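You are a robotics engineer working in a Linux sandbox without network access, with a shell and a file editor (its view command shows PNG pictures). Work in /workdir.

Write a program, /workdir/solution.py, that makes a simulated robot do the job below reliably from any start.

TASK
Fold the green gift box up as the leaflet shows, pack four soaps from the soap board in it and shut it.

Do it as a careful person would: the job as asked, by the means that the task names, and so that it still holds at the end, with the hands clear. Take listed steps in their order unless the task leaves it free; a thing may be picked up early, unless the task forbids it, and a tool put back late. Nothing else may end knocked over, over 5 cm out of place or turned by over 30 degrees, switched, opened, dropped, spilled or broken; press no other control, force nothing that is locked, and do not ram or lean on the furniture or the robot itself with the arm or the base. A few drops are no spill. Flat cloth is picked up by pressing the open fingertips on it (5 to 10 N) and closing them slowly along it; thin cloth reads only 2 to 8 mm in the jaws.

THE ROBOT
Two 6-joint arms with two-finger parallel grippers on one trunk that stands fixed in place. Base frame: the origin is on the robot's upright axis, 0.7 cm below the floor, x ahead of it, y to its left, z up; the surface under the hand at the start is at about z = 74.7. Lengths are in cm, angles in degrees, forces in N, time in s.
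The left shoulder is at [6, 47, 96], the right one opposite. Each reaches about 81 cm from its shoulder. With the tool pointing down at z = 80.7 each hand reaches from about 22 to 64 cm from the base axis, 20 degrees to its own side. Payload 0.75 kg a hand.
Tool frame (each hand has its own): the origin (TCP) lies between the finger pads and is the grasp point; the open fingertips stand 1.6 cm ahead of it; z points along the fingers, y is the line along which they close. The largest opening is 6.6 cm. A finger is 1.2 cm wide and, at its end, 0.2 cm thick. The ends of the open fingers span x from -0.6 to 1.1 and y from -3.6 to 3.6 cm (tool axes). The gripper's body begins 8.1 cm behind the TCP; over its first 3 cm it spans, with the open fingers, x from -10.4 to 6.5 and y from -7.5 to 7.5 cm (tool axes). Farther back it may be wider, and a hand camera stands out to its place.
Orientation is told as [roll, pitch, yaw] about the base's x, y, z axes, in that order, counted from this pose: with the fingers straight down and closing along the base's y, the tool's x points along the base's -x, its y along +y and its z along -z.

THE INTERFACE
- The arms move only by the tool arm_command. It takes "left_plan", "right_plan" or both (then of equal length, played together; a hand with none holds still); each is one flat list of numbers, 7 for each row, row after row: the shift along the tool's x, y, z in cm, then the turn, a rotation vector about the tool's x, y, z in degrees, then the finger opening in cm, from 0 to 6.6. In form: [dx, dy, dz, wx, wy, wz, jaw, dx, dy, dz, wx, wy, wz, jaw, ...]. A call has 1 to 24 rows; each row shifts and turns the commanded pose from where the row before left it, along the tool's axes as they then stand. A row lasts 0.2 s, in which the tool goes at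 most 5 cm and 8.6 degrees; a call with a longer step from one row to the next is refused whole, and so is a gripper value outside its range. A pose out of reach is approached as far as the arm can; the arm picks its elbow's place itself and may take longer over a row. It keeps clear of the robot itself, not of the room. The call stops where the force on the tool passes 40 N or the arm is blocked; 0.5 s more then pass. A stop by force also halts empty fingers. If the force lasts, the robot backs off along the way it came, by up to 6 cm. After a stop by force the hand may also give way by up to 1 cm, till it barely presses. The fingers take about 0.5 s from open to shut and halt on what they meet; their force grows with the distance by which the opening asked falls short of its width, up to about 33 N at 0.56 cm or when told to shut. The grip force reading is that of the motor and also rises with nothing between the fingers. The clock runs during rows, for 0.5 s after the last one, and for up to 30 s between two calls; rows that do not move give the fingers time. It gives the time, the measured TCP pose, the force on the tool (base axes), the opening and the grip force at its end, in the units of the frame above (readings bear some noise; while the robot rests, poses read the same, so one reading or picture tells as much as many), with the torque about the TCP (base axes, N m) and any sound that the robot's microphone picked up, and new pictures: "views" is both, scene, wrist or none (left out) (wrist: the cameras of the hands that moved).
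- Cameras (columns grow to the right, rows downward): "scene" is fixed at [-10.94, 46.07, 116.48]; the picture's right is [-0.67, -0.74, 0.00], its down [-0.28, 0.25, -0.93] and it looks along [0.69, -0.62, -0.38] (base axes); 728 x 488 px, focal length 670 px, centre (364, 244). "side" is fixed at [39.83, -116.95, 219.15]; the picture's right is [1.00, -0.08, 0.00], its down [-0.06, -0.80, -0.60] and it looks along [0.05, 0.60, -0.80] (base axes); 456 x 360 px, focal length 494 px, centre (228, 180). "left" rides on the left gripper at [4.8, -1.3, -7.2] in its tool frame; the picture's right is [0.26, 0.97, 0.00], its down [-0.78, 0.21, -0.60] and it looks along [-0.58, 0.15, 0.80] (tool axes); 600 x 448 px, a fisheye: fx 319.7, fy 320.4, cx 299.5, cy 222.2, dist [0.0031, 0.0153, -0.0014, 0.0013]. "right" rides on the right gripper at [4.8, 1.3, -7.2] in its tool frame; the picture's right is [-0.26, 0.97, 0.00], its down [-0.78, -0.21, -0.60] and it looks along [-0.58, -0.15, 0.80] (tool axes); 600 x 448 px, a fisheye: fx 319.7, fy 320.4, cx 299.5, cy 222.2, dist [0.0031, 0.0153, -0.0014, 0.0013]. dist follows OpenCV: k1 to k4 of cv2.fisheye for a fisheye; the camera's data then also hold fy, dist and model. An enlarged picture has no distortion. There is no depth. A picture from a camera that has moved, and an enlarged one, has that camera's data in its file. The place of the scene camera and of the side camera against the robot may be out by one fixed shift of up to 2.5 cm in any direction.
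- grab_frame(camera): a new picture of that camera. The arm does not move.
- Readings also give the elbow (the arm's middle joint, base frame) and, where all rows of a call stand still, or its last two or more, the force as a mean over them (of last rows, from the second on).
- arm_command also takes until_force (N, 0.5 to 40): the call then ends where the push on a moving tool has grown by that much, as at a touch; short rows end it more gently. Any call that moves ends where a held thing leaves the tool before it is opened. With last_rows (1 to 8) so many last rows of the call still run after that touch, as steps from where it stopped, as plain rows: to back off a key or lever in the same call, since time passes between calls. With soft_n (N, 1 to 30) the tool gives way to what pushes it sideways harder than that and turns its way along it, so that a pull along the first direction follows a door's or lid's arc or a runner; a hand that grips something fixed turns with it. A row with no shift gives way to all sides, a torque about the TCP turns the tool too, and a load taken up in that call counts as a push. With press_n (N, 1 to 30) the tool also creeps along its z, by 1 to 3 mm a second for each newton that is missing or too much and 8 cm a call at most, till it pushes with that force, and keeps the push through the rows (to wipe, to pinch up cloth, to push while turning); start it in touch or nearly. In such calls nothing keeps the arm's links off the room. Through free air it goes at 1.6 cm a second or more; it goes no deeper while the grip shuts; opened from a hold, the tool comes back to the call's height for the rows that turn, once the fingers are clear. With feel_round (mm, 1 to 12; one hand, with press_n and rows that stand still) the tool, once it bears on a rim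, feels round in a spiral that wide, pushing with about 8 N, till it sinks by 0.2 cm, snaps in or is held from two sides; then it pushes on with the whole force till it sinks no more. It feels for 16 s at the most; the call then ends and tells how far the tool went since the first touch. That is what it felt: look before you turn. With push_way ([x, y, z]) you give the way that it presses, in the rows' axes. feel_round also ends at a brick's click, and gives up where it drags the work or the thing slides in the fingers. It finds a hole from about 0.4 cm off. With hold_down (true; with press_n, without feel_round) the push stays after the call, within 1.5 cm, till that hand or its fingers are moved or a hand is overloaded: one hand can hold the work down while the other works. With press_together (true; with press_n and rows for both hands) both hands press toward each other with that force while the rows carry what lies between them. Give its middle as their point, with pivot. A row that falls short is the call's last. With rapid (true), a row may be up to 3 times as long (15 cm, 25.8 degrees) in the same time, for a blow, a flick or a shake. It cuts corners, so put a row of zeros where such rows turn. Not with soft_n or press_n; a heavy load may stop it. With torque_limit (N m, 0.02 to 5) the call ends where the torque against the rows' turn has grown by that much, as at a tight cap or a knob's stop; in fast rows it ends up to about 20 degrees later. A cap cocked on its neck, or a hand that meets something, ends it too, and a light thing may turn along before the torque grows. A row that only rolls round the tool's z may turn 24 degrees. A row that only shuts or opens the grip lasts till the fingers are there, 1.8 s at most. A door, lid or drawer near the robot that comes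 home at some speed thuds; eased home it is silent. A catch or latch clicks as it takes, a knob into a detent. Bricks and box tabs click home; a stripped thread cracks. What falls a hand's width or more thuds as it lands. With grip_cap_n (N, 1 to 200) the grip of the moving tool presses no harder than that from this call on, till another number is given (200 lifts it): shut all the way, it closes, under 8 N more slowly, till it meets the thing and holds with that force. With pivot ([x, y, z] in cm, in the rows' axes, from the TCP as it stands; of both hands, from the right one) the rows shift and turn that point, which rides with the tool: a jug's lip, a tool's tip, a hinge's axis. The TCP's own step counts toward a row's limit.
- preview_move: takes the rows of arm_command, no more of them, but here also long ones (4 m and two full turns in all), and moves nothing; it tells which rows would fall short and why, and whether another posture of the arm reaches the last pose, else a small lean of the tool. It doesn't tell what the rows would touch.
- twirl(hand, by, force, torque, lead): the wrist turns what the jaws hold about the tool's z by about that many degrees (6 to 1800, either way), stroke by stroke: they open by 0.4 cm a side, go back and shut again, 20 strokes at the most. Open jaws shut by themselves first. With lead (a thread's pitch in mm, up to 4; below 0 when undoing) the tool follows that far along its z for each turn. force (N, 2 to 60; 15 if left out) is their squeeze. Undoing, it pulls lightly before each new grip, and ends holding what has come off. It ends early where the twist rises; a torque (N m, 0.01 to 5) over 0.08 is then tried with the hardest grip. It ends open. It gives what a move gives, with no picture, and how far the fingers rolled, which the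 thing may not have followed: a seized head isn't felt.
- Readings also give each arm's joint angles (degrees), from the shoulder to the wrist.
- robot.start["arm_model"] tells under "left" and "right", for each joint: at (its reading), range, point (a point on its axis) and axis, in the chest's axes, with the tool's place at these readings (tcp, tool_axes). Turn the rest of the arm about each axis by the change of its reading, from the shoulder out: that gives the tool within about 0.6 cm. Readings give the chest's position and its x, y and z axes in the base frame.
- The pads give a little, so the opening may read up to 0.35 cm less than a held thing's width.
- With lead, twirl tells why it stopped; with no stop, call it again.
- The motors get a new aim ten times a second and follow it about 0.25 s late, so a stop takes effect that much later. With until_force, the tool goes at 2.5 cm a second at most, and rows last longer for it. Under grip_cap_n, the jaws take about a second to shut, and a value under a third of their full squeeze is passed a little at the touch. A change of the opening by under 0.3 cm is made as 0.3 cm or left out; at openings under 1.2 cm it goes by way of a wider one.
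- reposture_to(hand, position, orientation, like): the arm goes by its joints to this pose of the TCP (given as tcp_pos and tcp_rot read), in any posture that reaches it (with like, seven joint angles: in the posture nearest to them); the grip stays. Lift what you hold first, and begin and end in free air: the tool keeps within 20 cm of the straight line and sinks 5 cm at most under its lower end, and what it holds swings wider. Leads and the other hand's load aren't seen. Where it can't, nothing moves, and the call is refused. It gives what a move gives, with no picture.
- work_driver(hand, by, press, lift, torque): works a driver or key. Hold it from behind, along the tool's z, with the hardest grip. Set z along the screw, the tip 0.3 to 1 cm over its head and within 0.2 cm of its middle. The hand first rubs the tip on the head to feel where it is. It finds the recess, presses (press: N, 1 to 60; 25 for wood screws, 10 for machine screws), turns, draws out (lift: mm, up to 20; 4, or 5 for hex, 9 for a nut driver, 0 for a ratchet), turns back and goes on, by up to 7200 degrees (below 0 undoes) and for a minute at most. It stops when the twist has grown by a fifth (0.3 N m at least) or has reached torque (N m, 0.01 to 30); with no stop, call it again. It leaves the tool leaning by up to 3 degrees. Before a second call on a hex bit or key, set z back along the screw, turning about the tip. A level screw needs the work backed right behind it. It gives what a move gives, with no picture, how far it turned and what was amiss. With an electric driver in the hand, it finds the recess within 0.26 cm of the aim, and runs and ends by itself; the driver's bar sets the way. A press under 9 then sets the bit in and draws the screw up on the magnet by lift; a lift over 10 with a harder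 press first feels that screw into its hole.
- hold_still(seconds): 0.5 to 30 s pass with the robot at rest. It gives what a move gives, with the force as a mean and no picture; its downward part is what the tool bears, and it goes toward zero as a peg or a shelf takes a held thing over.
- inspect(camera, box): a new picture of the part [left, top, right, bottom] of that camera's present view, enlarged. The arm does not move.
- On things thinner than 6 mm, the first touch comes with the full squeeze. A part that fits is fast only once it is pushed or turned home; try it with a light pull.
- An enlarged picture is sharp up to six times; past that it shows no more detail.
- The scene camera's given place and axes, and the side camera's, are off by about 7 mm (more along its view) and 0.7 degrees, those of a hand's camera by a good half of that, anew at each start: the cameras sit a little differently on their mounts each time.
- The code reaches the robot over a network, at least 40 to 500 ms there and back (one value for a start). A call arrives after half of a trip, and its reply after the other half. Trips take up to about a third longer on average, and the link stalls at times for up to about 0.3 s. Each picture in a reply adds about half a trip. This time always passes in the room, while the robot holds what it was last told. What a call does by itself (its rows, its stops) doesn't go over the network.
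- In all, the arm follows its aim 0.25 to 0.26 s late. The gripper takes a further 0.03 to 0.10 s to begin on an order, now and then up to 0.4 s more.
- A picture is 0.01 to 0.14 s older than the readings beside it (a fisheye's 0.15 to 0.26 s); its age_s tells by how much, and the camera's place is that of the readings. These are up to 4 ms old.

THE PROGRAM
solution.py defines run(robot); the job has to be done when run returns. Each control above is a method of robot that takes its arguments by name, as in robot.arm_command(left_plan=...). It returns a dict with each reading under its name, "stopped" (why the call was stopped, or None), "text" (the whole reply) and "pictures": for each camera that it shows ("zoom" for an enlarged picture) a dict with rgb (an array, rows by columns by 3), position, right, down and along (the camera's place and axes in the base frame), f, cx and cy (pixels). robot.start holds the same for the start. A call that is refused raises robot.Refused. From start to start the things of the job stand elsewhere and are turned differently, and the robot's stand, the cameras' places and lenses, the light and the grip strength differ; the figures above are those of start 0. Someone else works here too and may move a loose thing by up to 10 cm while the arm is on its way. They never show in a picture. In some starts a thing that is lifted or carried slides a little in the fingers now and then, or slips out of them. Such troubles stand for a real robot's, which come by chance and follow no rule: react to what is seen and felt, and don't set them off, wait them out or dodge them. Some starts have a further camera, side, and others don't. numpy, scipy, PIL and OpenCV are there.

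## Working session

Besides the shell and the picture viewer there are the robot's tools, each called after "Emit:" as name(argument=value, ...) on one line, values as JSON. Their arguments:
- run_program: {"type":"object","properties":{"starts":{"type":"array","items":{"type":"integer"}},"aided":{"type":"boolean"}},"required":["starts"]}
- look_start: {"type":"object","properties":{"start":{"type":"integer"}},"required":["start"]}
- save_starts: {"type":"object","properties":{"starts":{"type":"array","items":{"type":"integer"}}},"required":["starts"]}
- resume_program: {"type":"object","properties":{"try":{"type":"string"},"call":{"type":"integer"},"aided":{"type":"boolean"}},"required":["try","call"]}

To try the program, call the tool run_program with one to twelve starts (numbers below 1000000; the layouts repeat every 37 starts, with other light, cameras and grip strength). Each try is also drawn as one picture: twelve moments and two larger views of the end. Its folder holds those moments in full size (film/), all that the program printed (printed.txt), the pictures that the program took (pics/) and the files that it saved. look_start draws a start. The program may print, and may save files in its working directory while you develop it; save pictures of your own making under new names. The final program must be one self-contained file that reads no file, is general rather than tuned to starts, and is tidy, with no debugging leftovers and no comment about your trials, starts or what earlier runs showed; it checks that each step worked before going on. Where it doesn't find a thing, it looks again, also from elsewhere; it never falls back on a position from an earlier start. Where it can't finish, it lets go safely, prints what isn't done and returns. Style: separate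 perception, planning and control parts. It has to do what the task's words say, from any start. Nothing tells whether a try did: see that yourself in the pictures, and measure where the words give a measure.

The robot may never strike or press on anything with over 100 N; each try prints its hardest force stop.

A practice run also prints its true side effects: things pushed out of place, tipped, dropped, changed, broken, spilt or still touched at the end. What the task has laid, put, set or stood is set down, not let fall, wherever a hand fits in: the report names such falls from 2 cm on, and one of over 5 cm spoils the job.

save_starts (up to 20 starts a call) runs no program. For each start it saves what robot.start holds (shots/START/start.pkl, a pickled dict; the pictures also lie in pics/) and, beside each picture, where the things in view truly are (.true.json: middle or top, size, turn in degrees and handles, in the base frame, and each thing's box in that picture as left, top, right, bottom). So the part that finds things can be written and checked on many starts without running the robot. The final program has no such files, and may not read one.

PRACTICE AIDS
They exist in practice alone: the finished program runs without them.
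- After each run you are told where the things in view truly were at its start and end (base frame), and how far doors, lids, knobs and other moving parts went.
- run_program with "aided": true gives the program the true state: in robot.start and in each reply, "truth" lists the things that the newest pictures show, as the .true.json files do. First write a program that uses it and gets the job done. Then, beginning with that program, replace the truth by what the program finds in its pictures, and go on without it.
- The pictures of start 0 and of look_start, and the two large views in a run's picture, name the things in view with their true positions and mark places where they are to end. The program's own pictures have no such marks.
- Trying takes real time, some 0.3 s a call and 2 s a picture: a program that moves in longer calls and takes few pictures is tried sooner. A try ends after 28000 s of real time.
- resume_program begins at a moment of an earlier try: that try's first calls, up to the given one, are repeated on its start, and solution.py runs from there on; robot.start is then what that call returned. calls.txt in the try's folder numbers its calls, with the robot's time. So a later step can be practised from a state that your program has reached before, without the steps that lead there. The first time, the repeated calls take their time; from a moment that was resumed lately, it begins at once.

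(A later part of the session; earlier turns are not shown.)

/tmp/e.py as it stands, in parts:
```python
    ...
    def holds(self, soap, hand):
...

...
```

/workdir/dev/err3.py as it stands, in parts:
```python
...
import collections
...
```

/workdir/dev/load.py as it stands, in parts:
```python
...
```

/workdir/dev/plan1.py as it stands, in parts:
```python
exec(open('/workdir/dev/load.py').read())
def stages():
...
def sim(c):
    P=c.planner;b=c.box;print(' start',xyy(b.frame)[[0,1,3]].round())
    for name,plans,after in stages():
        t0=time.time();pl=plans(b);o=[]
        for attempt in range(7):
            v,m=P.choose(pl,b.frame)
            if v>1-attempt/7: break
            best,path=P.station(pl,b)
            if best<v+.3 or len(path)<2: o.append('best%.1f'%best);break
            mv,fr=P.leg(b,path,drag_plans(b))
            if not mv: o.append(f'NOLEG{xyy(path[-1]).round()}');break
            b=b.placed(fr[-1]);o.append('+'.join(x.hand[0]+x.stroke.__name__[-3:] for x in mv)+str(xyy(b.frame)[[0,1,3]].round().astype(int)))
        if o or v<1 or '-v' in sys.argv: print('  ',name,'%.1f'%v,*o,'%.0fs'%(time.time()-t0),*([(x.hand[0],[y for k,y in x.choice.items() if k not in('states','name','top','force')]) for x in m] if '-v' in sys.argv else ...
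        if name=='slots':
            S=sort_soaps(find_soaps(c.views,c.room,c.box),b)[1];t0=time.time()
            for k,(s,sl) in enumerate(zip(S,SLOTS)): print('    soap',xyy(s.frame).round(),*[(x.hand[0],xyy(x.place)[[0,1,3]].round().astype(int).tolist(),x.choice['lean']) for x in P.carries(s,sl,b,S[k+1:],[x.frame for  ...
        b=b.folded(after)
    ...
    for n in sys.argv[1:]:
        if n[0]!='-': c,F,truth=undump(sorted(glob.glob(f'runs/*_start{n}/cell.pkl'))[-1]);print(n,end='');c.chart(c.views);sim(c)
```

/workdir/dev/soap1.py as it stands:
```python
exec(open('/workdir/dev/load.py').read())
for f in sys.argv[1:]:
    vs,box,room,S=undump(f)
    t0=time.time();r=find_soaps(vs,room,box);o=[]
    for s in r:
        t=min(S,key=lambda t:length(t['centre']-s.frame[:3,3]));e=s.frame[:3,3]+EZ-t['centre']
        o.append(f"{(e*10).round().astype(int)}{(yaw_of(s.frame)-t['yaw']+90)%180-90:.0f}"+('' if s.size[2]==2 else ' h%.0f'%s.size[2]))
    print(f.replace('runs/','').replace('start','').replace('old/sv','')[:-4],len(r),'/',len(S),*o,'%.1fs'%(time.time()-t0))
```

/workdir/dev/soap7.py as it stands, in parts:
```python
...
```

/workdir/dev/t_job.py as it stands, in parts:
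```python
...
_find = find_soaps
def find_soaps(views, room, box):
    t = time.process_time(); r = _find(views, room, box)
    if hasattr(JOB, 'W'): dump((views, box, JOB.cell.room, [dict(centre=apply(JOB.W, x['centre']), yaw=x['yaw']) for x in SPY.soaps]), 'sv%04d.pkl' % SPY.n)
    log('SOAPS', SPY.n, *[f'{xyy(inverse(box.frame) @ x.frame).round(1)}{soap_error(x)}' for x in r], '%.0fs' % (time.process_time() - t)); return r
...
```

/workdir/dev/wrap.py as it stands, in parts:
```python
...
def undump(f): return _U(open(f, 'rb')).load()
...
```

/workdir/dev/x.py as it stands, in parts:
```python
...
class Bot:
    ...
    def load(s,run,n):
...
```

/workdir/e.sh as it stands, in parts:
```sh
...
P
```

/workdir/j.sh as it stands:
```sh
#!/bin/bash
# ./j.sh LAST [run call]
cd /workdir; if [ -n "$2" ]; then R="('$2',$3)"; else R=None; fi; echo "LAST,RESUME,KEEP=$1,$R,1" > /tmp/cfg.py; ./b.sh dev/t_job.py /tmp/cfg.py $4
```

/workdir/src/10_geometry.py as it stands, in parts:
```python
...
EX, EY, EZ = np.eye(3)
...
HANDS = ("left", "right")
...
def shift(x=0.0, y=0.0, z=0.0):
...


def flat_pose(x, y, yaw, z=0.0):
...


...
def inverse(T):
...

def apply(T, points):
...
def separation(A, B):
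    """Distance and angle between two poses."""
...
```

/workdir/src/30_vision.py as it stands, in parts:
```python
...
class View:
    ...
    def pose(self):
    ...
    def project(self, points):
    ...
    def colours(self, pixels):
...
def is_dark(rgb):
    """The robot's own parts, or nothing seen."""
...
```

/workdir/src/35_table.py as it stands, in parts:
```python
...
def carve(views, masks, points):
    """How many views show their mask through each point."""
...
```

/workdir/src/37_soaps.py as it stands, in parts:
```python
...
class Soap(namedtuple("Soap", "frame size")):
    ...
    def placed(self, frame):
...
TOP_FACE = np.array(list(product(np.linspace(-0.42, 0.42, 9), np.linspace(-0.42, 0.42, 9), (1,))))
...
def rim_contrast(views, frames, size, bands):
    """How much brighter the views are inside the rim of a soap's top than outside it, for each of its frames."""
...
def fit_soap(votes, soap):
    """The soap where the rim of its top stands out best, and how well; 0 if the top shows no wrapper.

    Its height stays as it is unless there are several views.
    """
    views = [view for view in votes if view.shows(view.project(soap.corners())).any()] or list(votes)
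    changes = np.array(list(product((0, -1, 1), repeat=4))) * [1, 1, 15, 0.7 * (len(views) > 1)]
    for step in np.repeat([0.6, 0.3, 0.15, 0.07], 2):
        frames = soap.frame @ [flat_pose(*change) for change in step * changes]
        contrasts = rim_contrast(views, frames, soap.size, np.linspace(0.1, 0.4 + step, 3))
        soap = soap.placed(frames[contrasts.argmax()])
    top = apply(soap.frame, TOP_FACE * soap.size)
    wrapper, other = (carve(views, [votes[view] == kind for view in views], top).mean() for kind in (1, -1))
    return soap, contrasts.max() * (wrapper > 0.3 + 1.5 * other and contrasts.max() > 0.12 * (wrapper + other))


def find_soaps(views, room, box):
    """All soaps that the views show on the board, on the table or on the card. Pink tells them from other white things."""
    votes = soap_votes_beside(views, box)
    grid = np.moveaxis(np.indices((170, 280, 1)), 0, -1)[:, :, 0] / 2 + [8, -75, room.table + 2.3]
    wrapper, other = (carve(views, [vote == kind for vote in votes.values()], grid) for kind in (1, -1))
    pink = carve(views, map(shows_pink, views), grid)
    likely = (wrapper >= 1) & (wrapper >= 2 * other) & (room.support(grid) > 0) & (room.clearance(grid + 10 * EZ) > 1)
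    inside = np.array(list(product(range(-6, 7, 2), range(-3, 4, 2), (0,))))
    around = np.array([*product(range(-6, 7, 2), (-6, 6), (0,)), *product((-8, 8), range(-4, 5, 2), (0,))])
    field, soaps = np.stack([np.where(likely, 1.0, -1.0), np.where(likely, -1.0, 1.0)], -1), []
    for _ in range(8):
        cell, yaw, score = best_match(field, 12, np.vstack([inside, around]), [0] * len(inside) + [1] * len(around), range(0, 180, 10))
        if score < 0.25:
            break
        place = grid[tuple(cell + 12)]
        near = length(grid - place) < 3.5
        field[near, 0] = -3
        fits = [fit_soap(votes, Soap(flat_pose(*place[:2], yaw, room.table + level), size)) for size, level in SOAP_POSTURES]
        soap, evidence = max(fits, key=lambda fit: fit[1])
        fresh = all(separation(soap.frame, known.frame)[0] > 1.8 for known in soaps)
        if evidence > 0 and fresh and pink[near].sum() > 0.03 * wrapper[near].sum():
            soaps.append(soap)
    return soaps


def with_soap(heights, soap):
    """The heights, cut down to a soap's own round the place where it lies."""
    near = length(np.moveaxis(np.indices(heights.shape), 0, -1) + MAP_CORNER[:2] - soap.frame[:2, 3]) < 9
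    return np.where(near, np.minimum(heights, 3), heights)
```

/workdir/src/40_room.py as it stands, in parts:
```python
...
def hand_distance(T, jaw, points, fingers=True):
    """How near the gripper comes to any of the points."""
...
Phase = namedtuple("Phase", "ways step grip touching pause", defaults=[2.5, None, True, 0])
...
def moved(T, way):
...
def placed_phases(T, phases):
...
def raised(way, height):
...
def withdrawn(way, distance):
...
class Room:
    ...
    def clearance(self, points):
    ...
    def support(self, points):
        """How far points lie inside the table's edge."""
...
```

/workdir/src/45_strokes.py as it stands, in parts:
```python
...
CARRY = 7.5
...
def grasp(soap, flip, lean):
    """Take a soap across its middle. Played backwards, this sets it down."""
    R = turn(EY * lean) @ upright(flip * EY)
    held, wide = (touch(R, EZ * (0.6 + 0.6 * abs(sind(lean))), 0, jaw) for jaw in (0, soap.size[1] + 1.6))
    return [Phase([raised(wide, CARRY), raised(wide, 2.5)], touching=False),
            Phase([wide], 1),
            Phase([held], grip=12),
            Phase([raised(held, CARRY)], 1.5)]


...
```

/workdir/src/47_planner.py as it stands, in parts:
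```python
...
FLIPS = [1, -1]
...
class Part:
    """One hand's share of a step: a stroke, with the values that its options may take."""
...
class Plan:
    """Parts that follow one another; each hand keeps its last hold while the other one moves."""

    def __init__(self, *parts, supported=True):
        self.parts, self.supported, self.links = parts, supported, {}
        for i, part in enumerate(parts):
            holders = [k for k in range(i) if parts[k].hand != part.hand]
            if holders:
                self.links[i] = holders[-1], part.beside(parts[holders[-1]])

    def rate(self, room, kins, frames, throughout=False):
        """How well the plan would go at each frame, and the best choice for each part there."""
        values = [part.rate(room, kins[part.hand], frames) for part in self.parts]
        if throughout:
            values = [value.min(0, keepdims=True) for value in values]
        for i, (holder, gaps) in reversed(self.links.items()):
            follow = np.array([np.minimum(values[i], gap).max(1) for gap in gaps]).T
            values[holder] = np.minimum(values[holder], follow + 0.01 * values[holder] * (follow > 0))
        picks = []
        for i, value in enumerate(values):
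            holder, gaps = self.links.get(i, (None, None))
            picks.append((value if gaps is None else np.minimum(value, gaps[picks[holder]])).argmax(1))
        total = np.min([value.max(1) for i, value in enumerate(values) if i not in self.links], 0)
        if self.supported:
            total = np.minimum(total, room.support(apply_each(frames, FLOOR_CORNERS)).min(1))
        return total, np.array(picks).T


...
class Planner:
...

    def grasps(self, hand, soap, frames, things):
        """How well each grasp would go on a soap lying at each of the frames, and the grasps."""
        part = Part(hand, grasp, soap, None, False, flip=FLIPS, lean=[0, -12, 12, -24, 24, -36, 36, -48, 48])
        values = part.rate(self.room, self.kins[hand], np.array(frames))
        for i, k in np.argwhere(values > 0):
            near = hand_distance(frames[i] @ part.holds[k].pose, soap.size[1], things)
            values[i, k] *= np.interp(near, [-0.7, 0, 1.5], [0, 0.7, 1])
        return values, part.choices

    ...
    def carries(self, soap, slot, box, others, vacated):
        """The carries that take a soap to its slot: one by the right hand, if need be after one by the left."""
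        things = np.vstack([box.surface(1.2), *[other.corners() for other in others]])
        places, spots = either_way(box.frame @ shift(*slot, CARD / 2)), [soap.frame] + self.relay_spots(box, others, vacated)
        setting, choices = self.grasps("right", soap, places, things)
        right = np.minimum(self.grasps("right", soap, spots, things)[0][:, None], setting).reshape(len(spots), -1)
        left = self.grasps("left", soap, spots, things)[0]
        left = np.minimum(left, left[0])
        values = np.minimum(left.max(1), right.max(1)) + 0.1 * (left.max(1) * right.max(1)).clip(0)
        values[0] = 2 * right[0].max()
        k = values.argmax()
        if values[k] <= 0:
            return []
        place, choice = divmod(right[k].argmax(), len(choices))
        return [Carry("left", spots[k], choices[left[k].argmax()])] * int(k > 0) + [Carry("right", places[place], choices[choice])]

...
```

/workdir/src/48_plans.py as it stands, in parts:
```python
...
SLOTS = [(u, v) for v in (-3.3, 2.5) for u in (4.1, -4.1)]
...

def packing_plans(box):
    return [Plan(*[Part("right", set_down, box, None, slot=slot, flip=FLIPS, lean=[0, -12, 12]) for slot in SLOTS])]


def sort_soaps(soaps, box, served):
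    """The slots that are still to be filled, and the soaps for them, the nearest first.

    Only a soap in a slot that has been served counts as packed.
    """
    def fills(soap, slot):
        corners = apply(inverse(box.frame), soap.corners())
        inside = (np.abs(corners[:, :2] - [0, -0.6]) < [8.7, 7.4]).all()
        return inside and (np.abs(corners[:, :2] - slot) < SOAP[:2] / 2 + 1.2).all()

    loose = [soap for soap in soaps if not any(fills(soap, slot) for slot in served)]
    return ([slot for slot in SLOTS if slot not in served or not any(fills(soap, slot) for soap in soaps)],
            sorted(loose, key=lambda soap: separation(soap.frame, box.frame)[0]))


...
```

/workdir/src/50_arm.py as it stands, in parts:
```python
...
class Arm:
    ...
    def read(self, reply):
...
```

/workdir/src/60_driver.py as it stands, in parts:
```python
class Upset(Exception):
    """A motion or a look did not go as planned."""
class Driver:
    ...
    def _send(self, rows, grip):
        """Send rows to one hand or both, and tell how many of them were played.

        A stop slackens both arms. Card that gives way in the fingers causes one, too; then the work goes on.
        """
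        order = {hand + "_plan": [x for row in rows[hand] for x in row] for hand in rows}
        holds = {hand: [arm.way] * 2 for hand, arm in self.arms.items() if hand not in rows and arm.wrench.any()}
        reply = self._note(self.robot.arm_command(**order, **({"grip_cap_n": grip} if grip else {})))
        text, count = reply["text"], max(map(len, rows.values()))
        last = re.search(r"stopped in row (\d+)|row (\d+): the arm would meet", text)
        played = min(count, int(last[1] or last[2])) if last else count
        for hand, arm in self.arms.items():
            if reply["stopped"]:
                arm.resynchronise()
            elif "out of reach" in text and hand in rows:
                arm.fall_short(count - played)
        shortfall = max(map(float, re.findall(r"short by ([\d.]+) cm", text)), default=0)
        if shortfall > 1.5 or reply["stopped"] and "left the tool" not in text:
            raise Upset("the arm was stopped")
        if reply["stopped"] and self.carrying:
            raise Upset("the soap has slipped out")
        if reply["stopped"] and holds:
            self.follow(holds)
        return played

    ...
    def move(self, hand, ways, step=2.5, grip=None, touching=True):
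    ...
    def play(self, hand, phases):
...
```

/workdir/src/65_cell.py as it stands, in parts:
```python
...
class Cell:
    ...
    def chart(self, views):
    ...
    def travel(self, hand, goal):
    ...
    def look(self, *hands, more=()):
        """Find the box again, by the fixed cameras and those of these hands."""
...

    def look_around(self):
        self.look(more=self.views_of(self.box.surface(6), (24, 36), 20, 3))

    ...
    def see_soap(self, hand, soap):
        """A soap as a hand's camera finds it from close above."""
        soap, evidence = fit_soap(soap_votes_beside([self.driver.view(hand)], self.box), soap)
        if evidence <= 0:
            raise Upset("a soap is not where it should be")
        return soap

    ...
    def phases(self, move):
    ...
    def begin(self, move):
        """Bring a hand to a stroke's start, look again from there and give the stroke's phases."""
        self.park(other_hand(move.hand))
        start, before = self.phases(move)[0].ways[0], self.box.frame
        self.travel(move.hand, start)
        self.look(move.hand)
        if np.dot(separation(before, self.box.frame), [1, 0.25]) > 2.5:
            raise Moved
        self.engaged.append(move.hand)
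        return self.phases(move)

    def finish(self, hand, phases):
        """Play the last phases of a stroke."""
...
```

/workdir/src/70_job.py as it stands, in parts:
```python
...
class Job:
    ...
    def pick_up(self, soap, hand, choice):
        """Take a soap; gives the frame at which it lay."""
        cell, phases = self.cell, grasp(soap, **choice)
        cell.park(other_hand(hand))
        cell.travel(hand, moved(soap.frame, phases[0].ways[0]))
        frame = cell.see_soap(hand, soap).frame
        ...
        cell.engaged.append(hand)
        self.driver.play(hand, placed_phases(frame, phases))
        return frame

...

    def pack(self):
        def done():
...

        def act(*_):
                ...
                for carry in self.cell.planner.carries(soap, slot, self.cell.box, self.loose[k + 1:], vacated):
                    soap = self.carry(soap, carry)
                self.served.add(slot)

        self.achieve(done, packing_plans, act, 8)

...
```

View /workdir/pics/m.png

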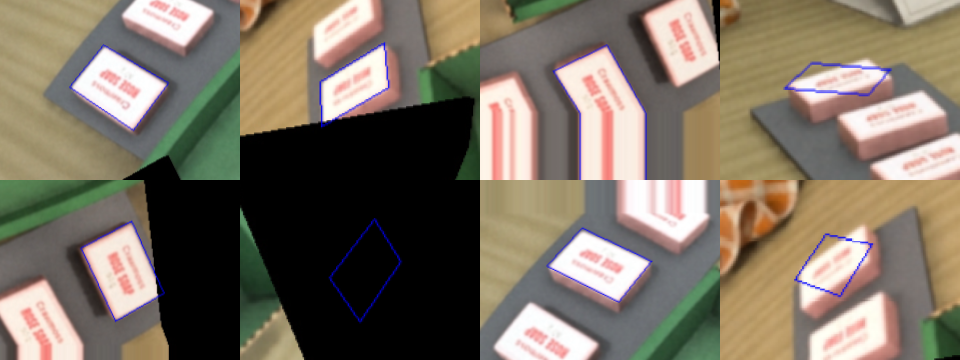

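```bash
cd /workdir && python3 - <<'E'
import sys;sys.path.insert(0,'dev');from ed import sub
sub('37',('    changes = np.array(list(product((0, -1, 1), repeat=4)))','def find_soaps'),'''    changes = np.array(list(product((0, -1, 1), repeat=4))) * [1, 1, 15, 0.7 * (len(views) > 1)]
    all_round = np.array(list(product((0, -1, 1), (0, -1, 1), range(-150, 150, 25), (0,))))
    for k, step in enumerate([0.6, *np.repeat([0.6, 0.3, 0.15, 0.07], 2)]):
        frames = soap.frame @ [flat_pose(*change) for change in step * (changes if k else all_round)]
        contrasts = rim_contrast(views, frames, soap.size, np.linspace(0.1, 0.4 + step, 3))
        soap = soap.placed(frames[contrasts.argmax()])
    top = apply(soap.frame, TOP_FACE * soap.size)
    wrapper, other = (carve(views, [votes[view] == kind for view in views], top).mean() for kind in (1, -1))
    return soap, contrasts.max() / (wrapper + other) if wrapper > 0.3 + 2 * other else 0.0


''',
'''"""All soaps that the views show on the board, on the table or on the card. Pink tells them from other white things."""''',
'''"""The four soaps, as far as the views show them. Pink tells them from other white things."""''',
'field, soaps = np.stack([np.where(likely, 1.0, -1.0), np.where(likely, -1.0, 1.0)], -1), []','field, found = np.stack([np.where(likely, 1.0, -1.0), np.where(likely, -1.0, 1.0)], -1), []',
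('        fresh = all(','def with_soap'),'''        fresh = all(separation(soap.frame, known.frame)[0] > 1.8 for _, known in found)
        if evidence > 0.2 and fresh and pink[near].sum() > 0.03 * wrapper[near].sum():
            found.append((evidence, soap.placed(shift(z=max(0, room.table - soap.frame[2, 3])) @ soap.frame)))
    return [soap for _, soap in sorted(found, key=lambda entry: -entry[0])[:4]]


''')
sub('65','if evidence <= 0:','if evidence < 0.15:')
sub('45','''    return [Phase([raised(wide, CARRY), raised(wide, 2.5)], touching=False),''','''    return [Phase([withdrawn(raised(wide, 2.5), 6), raised(wide, 2.5)], touching=False),''')
sub('47','''    """Parts that follow one another; each hand keeps its last hold while the other one moves."""

    def __init__(self, *parts, supported=True):''','''    """Parts that follow one another; if they go together, each hand keeps its last hold while the other one moves."""

    def __init__(self, *parts, supported=True, together=True):''','            if holders:','            if holders and together:',
'def grasps(self, hand, soap, frames, things):','def grasps(self, hand, soap, frames, things, margins=0.0):',
'''            near = hand_distance(frames[i] @ part.holds[k].pose, soap.size[1], things)
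''','''            near = hand_distance(frames[i] @ part.holds[k].pose, soap.size[1], things) - np.resize(margins, len(frames))[i]
''',
'''        right = np.minimum(self.grasps("right", soap, spots, things)[0][:, None], setting).reshape(len(spots), -1)
        left = self.grasps("left", soap, spots, things)[0]''','''        margins = 2.0 * (np.arange(len(spots)) > 0)
        right = np.minimum(self.grasps("right", soap, spots, things, margins)[0][:, None], setting).reshape(len(spots), -1)
        left = self.grasps("left", soap, spots, things, margins)[0]''')
sub('48',('def packing_plans','def sort_soaps'),'''def packing_plans(box):
    """The right hand has to reach every slot, and both hands a spot before the box at which soaps can change hands."""
    slots = [Part("right", set_down, box, None, slot=slot, flip=FLIPS, lean=[0, -12, 12]) for slot in SLOTS]
    return [Plan(*slots, *[Part(hand, set_down, box, slot=(u, 17), flip=FLIPS, lean=[0, -12, 12]) for hand in HANDS],
                 together=False) for u in (-8, 0, 8)]


''','SOAP[:2] / 2 + 1.2','SOAP[:2] / 2 + [2, 1.2]')
sub('60','''        if reply["stopped"] and self.carrying:
''','''        if reply["stopped"] and self.carrying:
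            self.carrying = False
''')
sub('70',('        self.driver.play(hand, placed_phases(frame, phases))','    def pack('),'''        phases = placed_phases(frame, phases)
        self.driver.play(hand, phases[:3])
        if abs(cell.arms[hand].gap - soap.size[1]) > 0.6:
            raise Upset("the soap is not held as it should be")
        self.driver.carrying = True
        self.driver.play(hand, phases[3:])
        return frame

    def put_down(self, soap, hand, choice):
        _, _, (held,), (above,) = (phase.ways for phase in placed_phases(soap.frame, grasp(soap, **choice)))
        arm = self.cell.arms[hand]
        self.cell.travel(hand, above)
        self.driver.move(hand, [raised(held, 2.5), held, held, held], 1)
        if arm.pose[2, 3] > held.pose[2, 3] + 1.3:
            self.driver.move(hand, [above], 1.5)
            raise Upset("something is in the soap's way")
        self.driver.carrying = False
        loose = held._replace(jaw=soap.size[1] + 0.85)
        self.cell.finish(hand, [Phase([loose]), Phase([raised(loose, CARRY)], 1, touching=False)])

    def carry(self, soap, carry):
        """Take a soap to a place, or back if something is amiss; gives it as it then lies."""
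        cell, (hand, place, choice), before = self.cell, carry, self.cell.box.frame
        origin = self.pick_up(soap, hand, choice)
        try:
            cell.travel(hand, moved(place, grasp(soap, **choice)[-1].ways[-1]))
            cell.look_again(hand)
            soap = soap.placed(cell.box.frame @ inverse(before) @ place if hand == "right" else place)
            self.put_down(soap, hand, choice)
        except Upset:
            if self.driver.carrying:
                self.put_down(soap.placed(origin), hand, choice)
            raise
        return soap

''',
'''                    soap = self.carry(soap, carry)
                self.served.add(slot)''','''                    soap = self.carry(soap, carry)
                self.served.add(slot)''','done, packing_plans, act, 8','done, packing_plans, act, 12')
sub('65','''        start, before = self.phases(move)[0].ways[0], self.box.frame
        self.travel(move.hand, start)
        self.look(move.hand)
        if np.dot(separation(before, self.box.frame), [1, 0.25]) > 2.5:
            raise Moved
''','''        self.travel(move.hand, self.phases(move)[0].ways[0])
        self.look_again(move.hand)
''','    def look_around(self):','''    def look_again(self, hand):
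        """Make sure that the box still lies where the plan has it."""
        before = self.box.frame
        self.look(hand)
        if np.dot(separation(before, self.box.frame), [1, 0.25]) > 2.5:
            raise Moved

    def look_around(self):''')
sub('dev/plan1.py','c.box),b)[1]','c.box),b,set())[1]')
E
(timeout 560 python3 dev/soap1.py old/sv*.pkl runs/075_start[07]/sv*.pkl runs/075_start5/sv1[23]*.pkl | cut -c1-110 > /tmp/a & timeout 560 python3 dev/plan1.py 0 1 5 25 > /tmp/b; wait); awk '{print $1,$2}' /tmp/a | tr '\n' ' '; grep -E 'start|slots|soap|lid|front' /tmp/b
```

```text
063_25 4 064_0 4 064_12 4 064_15 4 064_17 4 064_26 4 064_28 4 064_32 4 064_33 4 064_4 4 065_12 4 073_1044 4 073_1111 4 073_1179 4 073_1246 4 073_780 4 073_912 4 073_981 4 075_0/sv0878 4 075_0/sv1059 4 075_0/sv1120 3 075_0/sv1180 3 075_0/sv1223 3 075_0/sv1290 3 075_0/sv1358 3 075_0/sv1428 3 075_0/sv1498 3 075_7/sv0876 4 075_7/sv1039 4 075_7/sv1114 4 075_7/sv1174 4 075_5/sv1271 4 075_5/sv1345 3 0 start [ 52. -22.  15.]
   front 0.8 rall[ 41 -18  15] best0.8 31s
   slots 1.8 rall[ 41 -16  15] 1s
    soap [ 34.   9.  76. 132.] ('l', [28, 0, -180], 0) ('r', [46, -18, 15], 0) 1s
    soap [ 39.  15.  76. 136.] ('l', [28, 0, -180], 0) ('r', [38, -20, 15], 0) 2s
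    soap [ 45.  20.  76. 131.] ('l', [28, 0, -180], 0) ('r', [45, -12, 15], 0) 3s
    soap [ 50.  26.  76. 137.] ('l', [28, 0, -180], 0) ('r', [37, -15, 15], 0) 4s
   lid 0.7 best0.8 4s
1 start [ 46. -16. -21.]
   front 0.8 rall[ 40 -16  14] best0.8 32s
   slots 1.8 rall[ 40 -14  14] 1s
    soap [ 34.  14.  74. 112.] ('l', [32, 2, 30], 0) ('r', [45, -16, 14], 0) 1s
    soap [ 40.  18.  74. 115.] ('l', [32, 2, 0], 0) ('r', [37, -18, 14], 0) 2s
    soap [ 47.  20.  74. 111.] ('l', [32, 2, 0], 0) ('r', [44, -11, 14], 0) 2s
    soap [ 54.  24.  74. 116.] ('l', [32, 2, 0], 0) ('r', [36, -13, 14], 0) 3s
   lid 0.7 best0.8 5s
5 start [ 44. -24. -24.]
   front 0.7 rall[ 42 -22   6] best0.7 29s
   slots 1.8 rall[ 39 -16   6] 1s
    soap [ 35.  10.  74. 117.] ('l', [28, 0, -180], 0) ('r', [43, -19, 6], 0) 1s
    soap [ 41.  15.  74. 119.] ('l', [30, 0, 60], 0) ('r', [35, -20, 6], 0) 2s
    soap [ 48.  18.  74. 116.] ('l', [28, 0, 0], 0) ('r', [43, -13, 6], 0) 4s
    soap [ 54.  22.  74. -58.] ('l', [30, 0, 60], 0) ('r', [35, -14, 6], 0) 5s
   lid 0.8 best0.8 4s
25 start [ 31. -30.  -3.]
   front -0.1 best0.0 2s
   slots -33.8 best0.0 3s
    soap [42. -7. 74. -1.] ('r', [36, -68, 17], 0) 3s
    soap [41.  1. 74.  2.] ('r', [28, -70, -163], -12) 5s
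    soap [42.  8. 74. -2.] ('l', [28, 0, 0], 0) ('r', [34, -62, 17], 0) 8s
    soap [41. 16. 74.  2.] ('l', [28, 0, 0], 0) ('r', [26, -65, 17], 12) 11s
   lid -20.8 best0.0 1s
```

```bash
cd /workdir && grep -E '075_[07]' /tmp/a | sed -n '3,4p;10p'; sed -n '/^25/,$p' /tmp/b | grep -v soap | cut -c1-200; python3 dev/soap7.py runs/075_start0/sv1120.pkl; python3 summ.py | head -40 | cut -c1-120
```

```text
075_0/sv1120 3 / 4 [2 1 0]0 [2 1 1]0 [0 0 0]2 5.8s
075_0/sv1180 3 / 4 [1 0 1]2 [1 0 1]1 [ 1 -1 -1]2 5.6s
075_7/sv0876 4 / 4 [ 0  0 -1]-0 [0 0 0]-0 [ 0  0 -1]0 [ 0  0 -1]-0 5.8s
25 start [ 31. -30.  -3.]
   side-1>17 -2.5 best0.0 1s
   side-1>37 -2.5 best0.0 1s
   side-1>82 -1.8 best0.0 1s
   ear1,1 0.6 best0.6 3s
   ear-1,1 -0.0 best0.0 3s
   ear1,-1 0.6 best0.6 3s
   ear-1,-1 -0.5 best0.0 3s
   front -0.1 best0.0 2s
   wing1>18 1.7 rall[ 31 -50  -3] 0s
   wing1>88 1.6 rall[ 34 -48  -3] 0s
   wing1>95 1.7 rall[ 32 -50   7] 1s
   wing-1>18 0.9 rall[ 32 -74  17] rall[ 34 -72  17] 1s
   wing-1>39 0.9 best0.9 1s
   wing-1>88 1.2 rall[ 32 -70  17] rall[ 31 -68  22] 1s
   wing-1>95 1.3 rall[ 31 -66  17] 1s
   raise -0.1 best0.0 2s
   back -15.8 best0.0 1s
   slots -33.8 best0.0 3s
   lid -20.8 best0.0 1s
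true [ 4.1 -4.4  1.1  0.5] [ 1.6 -4.2  3.1 10.5] [ 4.2  1.9  1.1 -5.5] [-3.4  2.1  1.1  1.5]
[-3.2  2.1  0.1  1.7] [6.8 4.4 2. ] 0.39
[ 4.4  1.9  0.2 -5. ] [6.8 4.4 2. ] 0.39
[ 1.6 -4.2  2.1 12.3] [6.8 4.4 2. ] 0.32
0 [52.2, -22.2, 74.9] [19.3, 16.3, 0.3] 15.0 board [42.3, 17.1, 75.1] 134.0 4 4 [-10.94  46.07 116.48] [  39.83 -116.95 
1 [46.8, -15.2, 73.3] [19.3, 16.3, 0.3] -20.0 board [43.7, 19.8, 73.6] 115.0 4 4 [  59.11 -127.53  127.  ] [ 31.04 -64.1
2 [47.7, -25.2, 74.8] [19.3, 16.3, 0.3] -19.0 board [42.7, 15.5, 75.1] 102.0 4 4 [ 14.43 -95.54 123.06] [   1.35 -152.12
3 [31.9, -10.5, 74.7] [19.3, 16.3, 0.3] -14.0 board [35.9, 24.9, 75.0] 26.0 4 4 [  4.61 -81.53 126.23] [ 70.34  34.91 16
4 [42.7, -7.5, 74.9] [19.3, 16.3, 0.3] -3.0 board [40.4, 29.7, 75.2] 35.0 4 4 [ 17.03 -81.78 114.24] [  -8.16 -119.78  1
5 [44.1, -23.9, 73.4] [19.3, 16.3, 0.3] -24.0 board [45.2, 16.4, 73.7] 119.0 4 4 [  70.08 -102.67  110.09] [-22.99  16.0
6 [43.0, -26.5, 73.2] [19.3, 16.3, 0.3] 24.0 board [40.0, 14.6, 73.4] 94.0 4 4 [ 13.4  -99.73 120.39] [ -56.63 -126.34  
7 [49.2, -16.9, 73.7] [19.3, 16.3, 0.3] 3.0 board [47.2, 12.1, 74.0] 92.0 4 4 [-13.44  35.91 115.78] [ 57.33 -87.05 137.
8 [42.2, -14.3, 74.4] [19.3, 16.3, 0.3] 35.0 board [43.9, 28.7, 74.7] 145.0 4 4 [  3.34 -80.54 125.  ] [ -4.85  67.81 18
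9 [36.2, -20.9, 73.3] [19.3, 16.3, 0.3] -32.0 board [48.9, 15.5, 73.5] 28.0 4 4 [  0.35 -89.91 121.1 ] [ 92.88  29.23 14
10 [31.0, -22.9, 73.2] [19.3, 16.3, 0.3] -8.0 board [41.4, 10.4, 73.4] 55.0 4 4 [ 11.19 -93.85 124.74] [ 76.39   8.18 15
11 [39.4, -22.2, 73.6] [19.3, 16.3, 0.3] -19.0 board [44.4, 9.0, 73.9] 101.0 4 4 [   4.93 -124.64  134.96] [ 68.86  30.1
12 [42.4, -22.9, 74.9] [19.3, 16.3, 0.3] 2.0 board None 0 4 4 [  5.93 -92.45 127.84] [ -5.27  65.68 171.83] []
13 [28.4, -14.2, 74.3] [19.3, 16.3, 0.3] 13.0 board [32.1, 27.1, 74.5] 17.0 4 4 [  5.4   81.69 106.14] [ -25.93 -121.45 
14 [34.1, -13.3, 73.8] [19.3, 16.3, 0.3] -10.0 board [45.6, 19.6, 74.0] 76.0 4 4 [ 25.69 101.63 124.49] [ -1.59  98.97 1
15 [56.1, -18.6, 74.1] [19.3, 16.3, 0.3] 72.0 board [38.9, 14.5, 74.3] 133.0 4 4 [  58.68 -102.97  105.1 ] [ 71.59 -67.3
16 [26.4, -16.8, 74.3] [19.3, 16.3, 0.3] 1.0 board [37.0, 22.9, 74.5] 10.0 4 4 [ 62.15  70.11 125.38] [ -40.9  -132.87  
17 [32.0, -27.3, 74.1] [19.3, 16.3, 0.3] -19.0 board None 0 4 4 [ 19.45  97.57 116.66] [-18.88 -60.89 147.09] []
18 [51.3, -16.6, 74.4] [19.3, 16.3, 0.3] 39.0 board [42.1, 14.4, 74.6] 88.0 4 4 [ 22.89 -94.56 111.31] [  60.68 -102.46 
19 [46.5, -9.1, 73.2] [19.3, 16.3, 0.3] 8.0 board [42.9, 25.9, 73.4] 113.0 4 4 [ 17.1  -85.46 109.24] [ -8.35  41.53 137
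20 [48.1, -9.4, 73.9] [19.3, 16.3, 0.3] 27.0 board [50.5, 25.9, 74.1] 110.0 4 4 [ 54.97 -91.95 113.25] [   6.63 -107.29 
21 [43.7, -24.4, 74.9] [19.3, 16.3, 0.3] -37.0 board [51.9, 17.7, 75.1] 40.0 4 4 [  -9.87 -124.44  118.84] [  8.98 -74.2
22 [35.2, -16.0, 74.2] [19.3, 16.3, 0.3] -17.0 board None 0 4 4 [ 45.86 113.78 114.71] [ 22.23 140.14 216.98] []
23 [43.4, -15.8, 74.5] [19.3, 16.3, 0.3] 5.0 board [42.2, 21.4, 74.8] 44.0 4 4 [ 16.31  79.86 115.93] [  5.92 -77.93 141
24 [43.8, -15.6, 73.5] [19.3, 16.3, 0.3] 8.0 board [40.3, 13.8, 73.7] 112.0 4 4 [  38.22 -127.79  126.37] [ 38.85 -64.22
25 [31.2, -29.9, 73.2] [19.3, 16.3, 0.3] -3.0 board None 0 4 4 [ 16.37  63.38 115.66] [-72.39 -92.16 199.51] []
26 [33.5, -27.0, 74.3] [19.3, 16.3, 0.3] -27.0 board [40.8, 6.3, 74.6] 98.0 4 4 [   1.57 -100.35  111.54] [ -11.77 -150.
27 [41.7, -25.2, 74.1] [19.3, 16.3, 0.3] 5.0 board [37.2, 14.0, 74.4] 21.0 4 4 [ 25.14  65.41 124.44] [ 16.2  -80.56 145
28 [33.6, -17.0, 74.9] [19.3, 16.3, 0.3] -8.0 board None 0 4 4 [ 13.3   78.68 119.88] [ 93.9   18.66 164.76] []
29 [39.2, -27.7, 75.0] [19.3, 16.3, 0.3] -30.0 board [49.5, 9.2, 75.3] 39.0 4 4 [ 10.52 -97.86 122.  ] [ -7.91  48.98 18
30 [31.1, -28.3, 73.6] [19.3, 16.3, 0.3] 12.0 board [40.4, 12.2, 73.8] 68.0 4 4 [  27.96 -106.47  110.61] [ 16.37 -74.21
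31 [48.5, -24.6, 73.2] [19.3, 16.3, 0.3] 2.0 board None 0 4 4 [  3.6  -90.86 125.91] [ -57.93 -109.56  184.1 ] []
32 [32.8, -36.0, 73.5] [19.3, 16.3, 0.3] -1.0 board [42.6, 1.9, 73.8] 67.0 4 4 [ 38.63  53.19 114.33] [  5.53 -97.9  136
33 [40.0, -16.3, 73.4] [19.3, 16.3, 0.3] -20.0 board [37.5, 20.3, 73.6] 112.0 4 4 [ 25.39  75.17 106.37] [-34.09 -89.84 
34 [38.1, -23.9, 73.7] [19.3, 16.3, 0.3] -7.0 board [38.2, 15.7, 74.0] 152.0 4 4 [ 24.65 -99.63 115.26] [   2.91 -107.99
35 [54.0, -32.4, 74.6] [19.3, 16.3, 0.3] -14.0 board [51.3, 8.1, 74.8] 28.0 4 4 [-15.83  36.02 109.74] [  6.43 -81.22 14
36 [40.9, -20.7, 74.2] [19.3, 16.3, 0.3] -29.0 board None 0 4 4 [  11.64 -127.54  125.15] [-14.11  75.54 165.29] []
37 [52.2, -22.2, 75.1] [19.3, 16.3, 0.3] 15.0 board [42.3, 17.1, 75.3] 134.0 4 4 [  48.41 -136.19  111.46] [ 35.   -86.3
38 [46.8, -15.2, 74.2] [19.3, 16.3, 0.3] -20.0 board [43.7, 19.8, 74.4] 115.0 4 4 [ 16.2  -91.69 104.24] [ -2.38  27.89 
39 [47.7, -25.2, 74.0] [19.3, 16.3, 0.3] -19.0 board [42.7, 15.5, 74.3] 102.0 4 4 [  9.97 -92.94 124.3 ] [ -29.88 -140.9
```

View /workdir/pics/m.png

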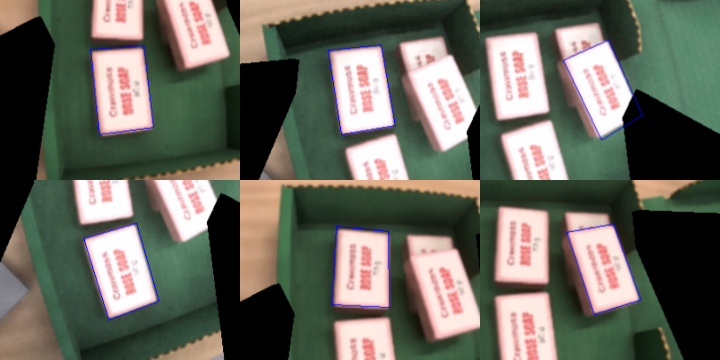

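```bash
cd /workdir && cat > dev/map2.py <<'E'
exec(open('/workdir/dev/load.py').read())
# top view: rectified picture with obstacle and table outlines
ims=[];S=4
for n in sys.argv[1:]:
    c,F,truth=undump(sorted(glob.glob(f'runs/*_start{n}/cell.pkl'))[-1]);c.chart(c.views);R=c.room
    x,y=np.meshgrid(np.arange(90,10,-1/S),np.arange(45,-85,-1/S),indexing='ij');P=np.stack([x,y,0*x+R.table],-1)
    C=np.array([v.colours(v.project(P)) for v in c.views]);C[is_dark(C)]=np.nan
    import warnings;warnings.simplefilter('ignore');im=np.ascontiguousarray(np.nan_to_num(np.nanmedian(C,0)).clip(0,255).astype('u1')[...,::-1])
    for m,col in ((R.support(P)>0,(255,255,0)),(R.clearance(P)<0,(0,255,255)),(R.clearance(P+5*EZ)<0,(0,0,255)),(R.clearance(P+14*EZ)<0,(255,0,255))):
        cv2.drawContours(im,cv2.findContours(m.astype('u1'),cv2.RETR_LIST,cv2.CHAIN_APPROX_NONE)[0],-1,col,1)
    cv2.putText(im,n,(5,20),0,.7,(255,255,255),2);ims.append(im)
while len(ims)%2: ims.append(0*im)
cv2.imwrite('pics/m.png',np.vstack([np.hstack(ims[i:i+2]) for i in range(0,len(ims),2)]))
E
(timeout 560 python3 dev/map2.py 25 32 26 15 & timeout 560 python3 dev/plan1.py 32 26 15 17 28 | grep -v soap | cut -c1-150 > /tmp/b; wait); cat /tmp/b
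```

```text
32 start [ 32. -36.  -2.]
   side-1>17 1.8 rall[ 43 -30  -2] 2s
   ear1,1 1.3 rall[ 32 -26  -2] 5s
   ear-1,1 0.6 rall[ 38 -26   3] best0.6 10s
   ear-1,-1 1.4 rall[ 34 -24  23] 7s
   front 0.7 rall[ 35 -24   3] best0.7 8s
   wing-1>18 1.8 rall[ 44 -34   3] 0s
   raise 1.3 rall[ 34 -20  33] rall[ 31 -12  68] 7s
   back 1.0 rall[ 34 -18  23] lall[ 29 -12  -2] 3s
   lid 0.8 best0.8 2s
26 start [ 34. -27. -27.]
   side-1>17 1.2 rall[ 38 -39 -27] 2s
   ear1,1 1.0 rall[ 37 -27  -2] 7s
   ear-1,1 0.8 rall[ 38 -25  -2] best0.8 8s
   ear-1,-1 1.3 rall[ 35 -23   8] 6s
   inner 1.8 rall[ 35 -27   8] 2s
   front 0.7 rall[ 37 -25   8] best0.7 6s
   wing1>18 1.6 rall[ 34 -29   8] 0s
   wing-1>18 1.8 rall[ 40 -37   8] 0s
   raise 1.3 rall[35 -9  8] 2s
   slots 1.4 lall[ 34 -13   8] 1s
   lid 0.8 best0.8 2s
15 start [ 56. -19.  72.]
   side1>17 -0.5 rpin[ 55 -21  72] NOLEG[ 53. -25.  74.  87.] 7s
   side1>37 -0.2 NOLEG[ 53. -25.  74.  87.] 4s
   side1>82 1.2 rpin[ 55 -27  72] 3s
   side-1>17 1.4 rall[ 50 -21  87] 5s
   ear1,1 1.3 rall[ 47 -21  47] rall[ 46 -17 -18] lall[ 38 -11 -53] 23s
   ear-1,1 1.2 lall[ 44  -9 -53] 5s
   ear1,-1 1.4 lall[ 43  -7 -53] 5s
   inner 1.8 lpin+rpin[ 49 -21   7] rall[ 49 -21  37] 6s
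   front 0.7 rall[ 46 -17  22] best0.7 16s
   flap>17 1.7 rall[ 47 -13  22] 0s
   wing1>18 1.8 lall[ 47  -7 -13] 1s
   wing-1>18 1.8 lall[ 55   1 -43] 1s
   raise 1.4 lall[ 52   1 -43] 2s
   back 0.7 lall[ 53  -3 -18] best1.0 5s
   slots 1.6 lall[ 44 -15  27] 4s
   lid 0.6 rall[44 -7 27] best0.6 6s
17 start [ 31. -28. -19.]
   side-1>17 1.8 rall[ 43 -30 -19] 2s
   ear1,1 1.5 rall[ 37 -22  -4] 6s
   front 0.6 best0.8 3s
   wing-1>18 1.6 lall[ 43 -18  -4] 0s
   raise 1.6 rall[34 -6 -4] 2s
   slots 1.8 lall[ 36 -16  -4] 1s
   lid 0.8 best0.8 2s
28 start [ 33. -17.  -8.]
   side-1>17 1.8 rall[ 41 -17 -33] 3s
   ear1,1 1.2 lall[ 39 -19 -28] lall[ 39 -21 -28] 8s
   ear-1,1 1.5 lall[ 38 -15 -23] lall[ 36 -13 -28] 9s
   ear-1,-1 1.0 lall[ 38 -15 -18] 6s
   inner 1.5 rall[ 33 -17  -8] 3s
   front 0.7 best0.7 2s
   wing1>18 1.7 lall[35 -5 -8] 0s
   wing-1>18 1.5 lall[44 -5 -8] 0s
   back 1.2 lall[41 -7 -8] 1s
   slots 1.8 lall[ 38 -17  -8] 1s
   lid 0.8 best0.8 2s
```

View /workdir/pics/m.png

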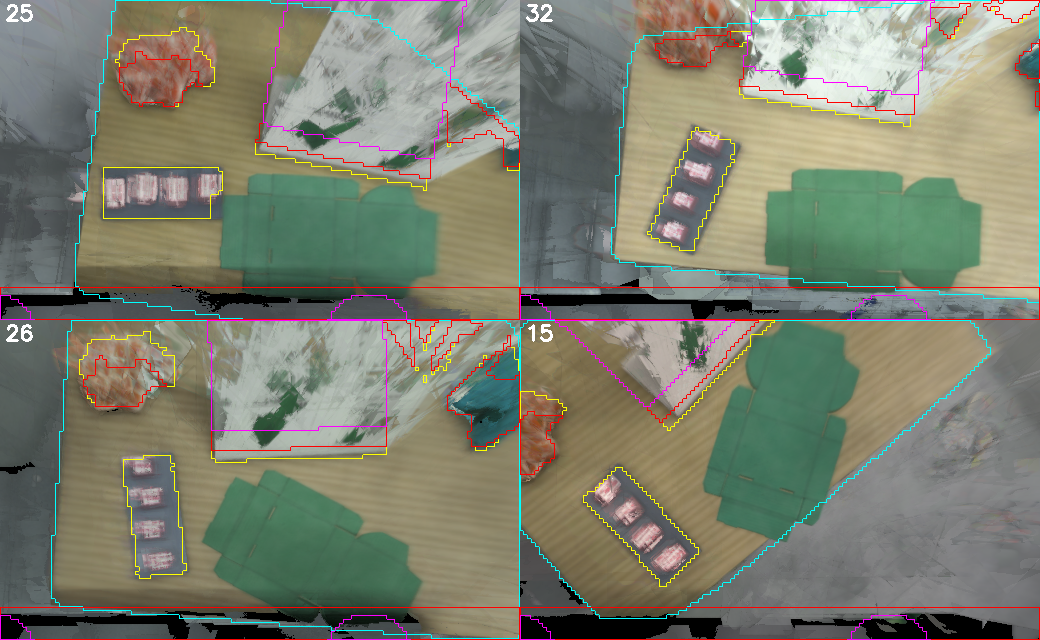

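```bash
cd /workdir; ./j.sh 15
```

```text
(no output)
```

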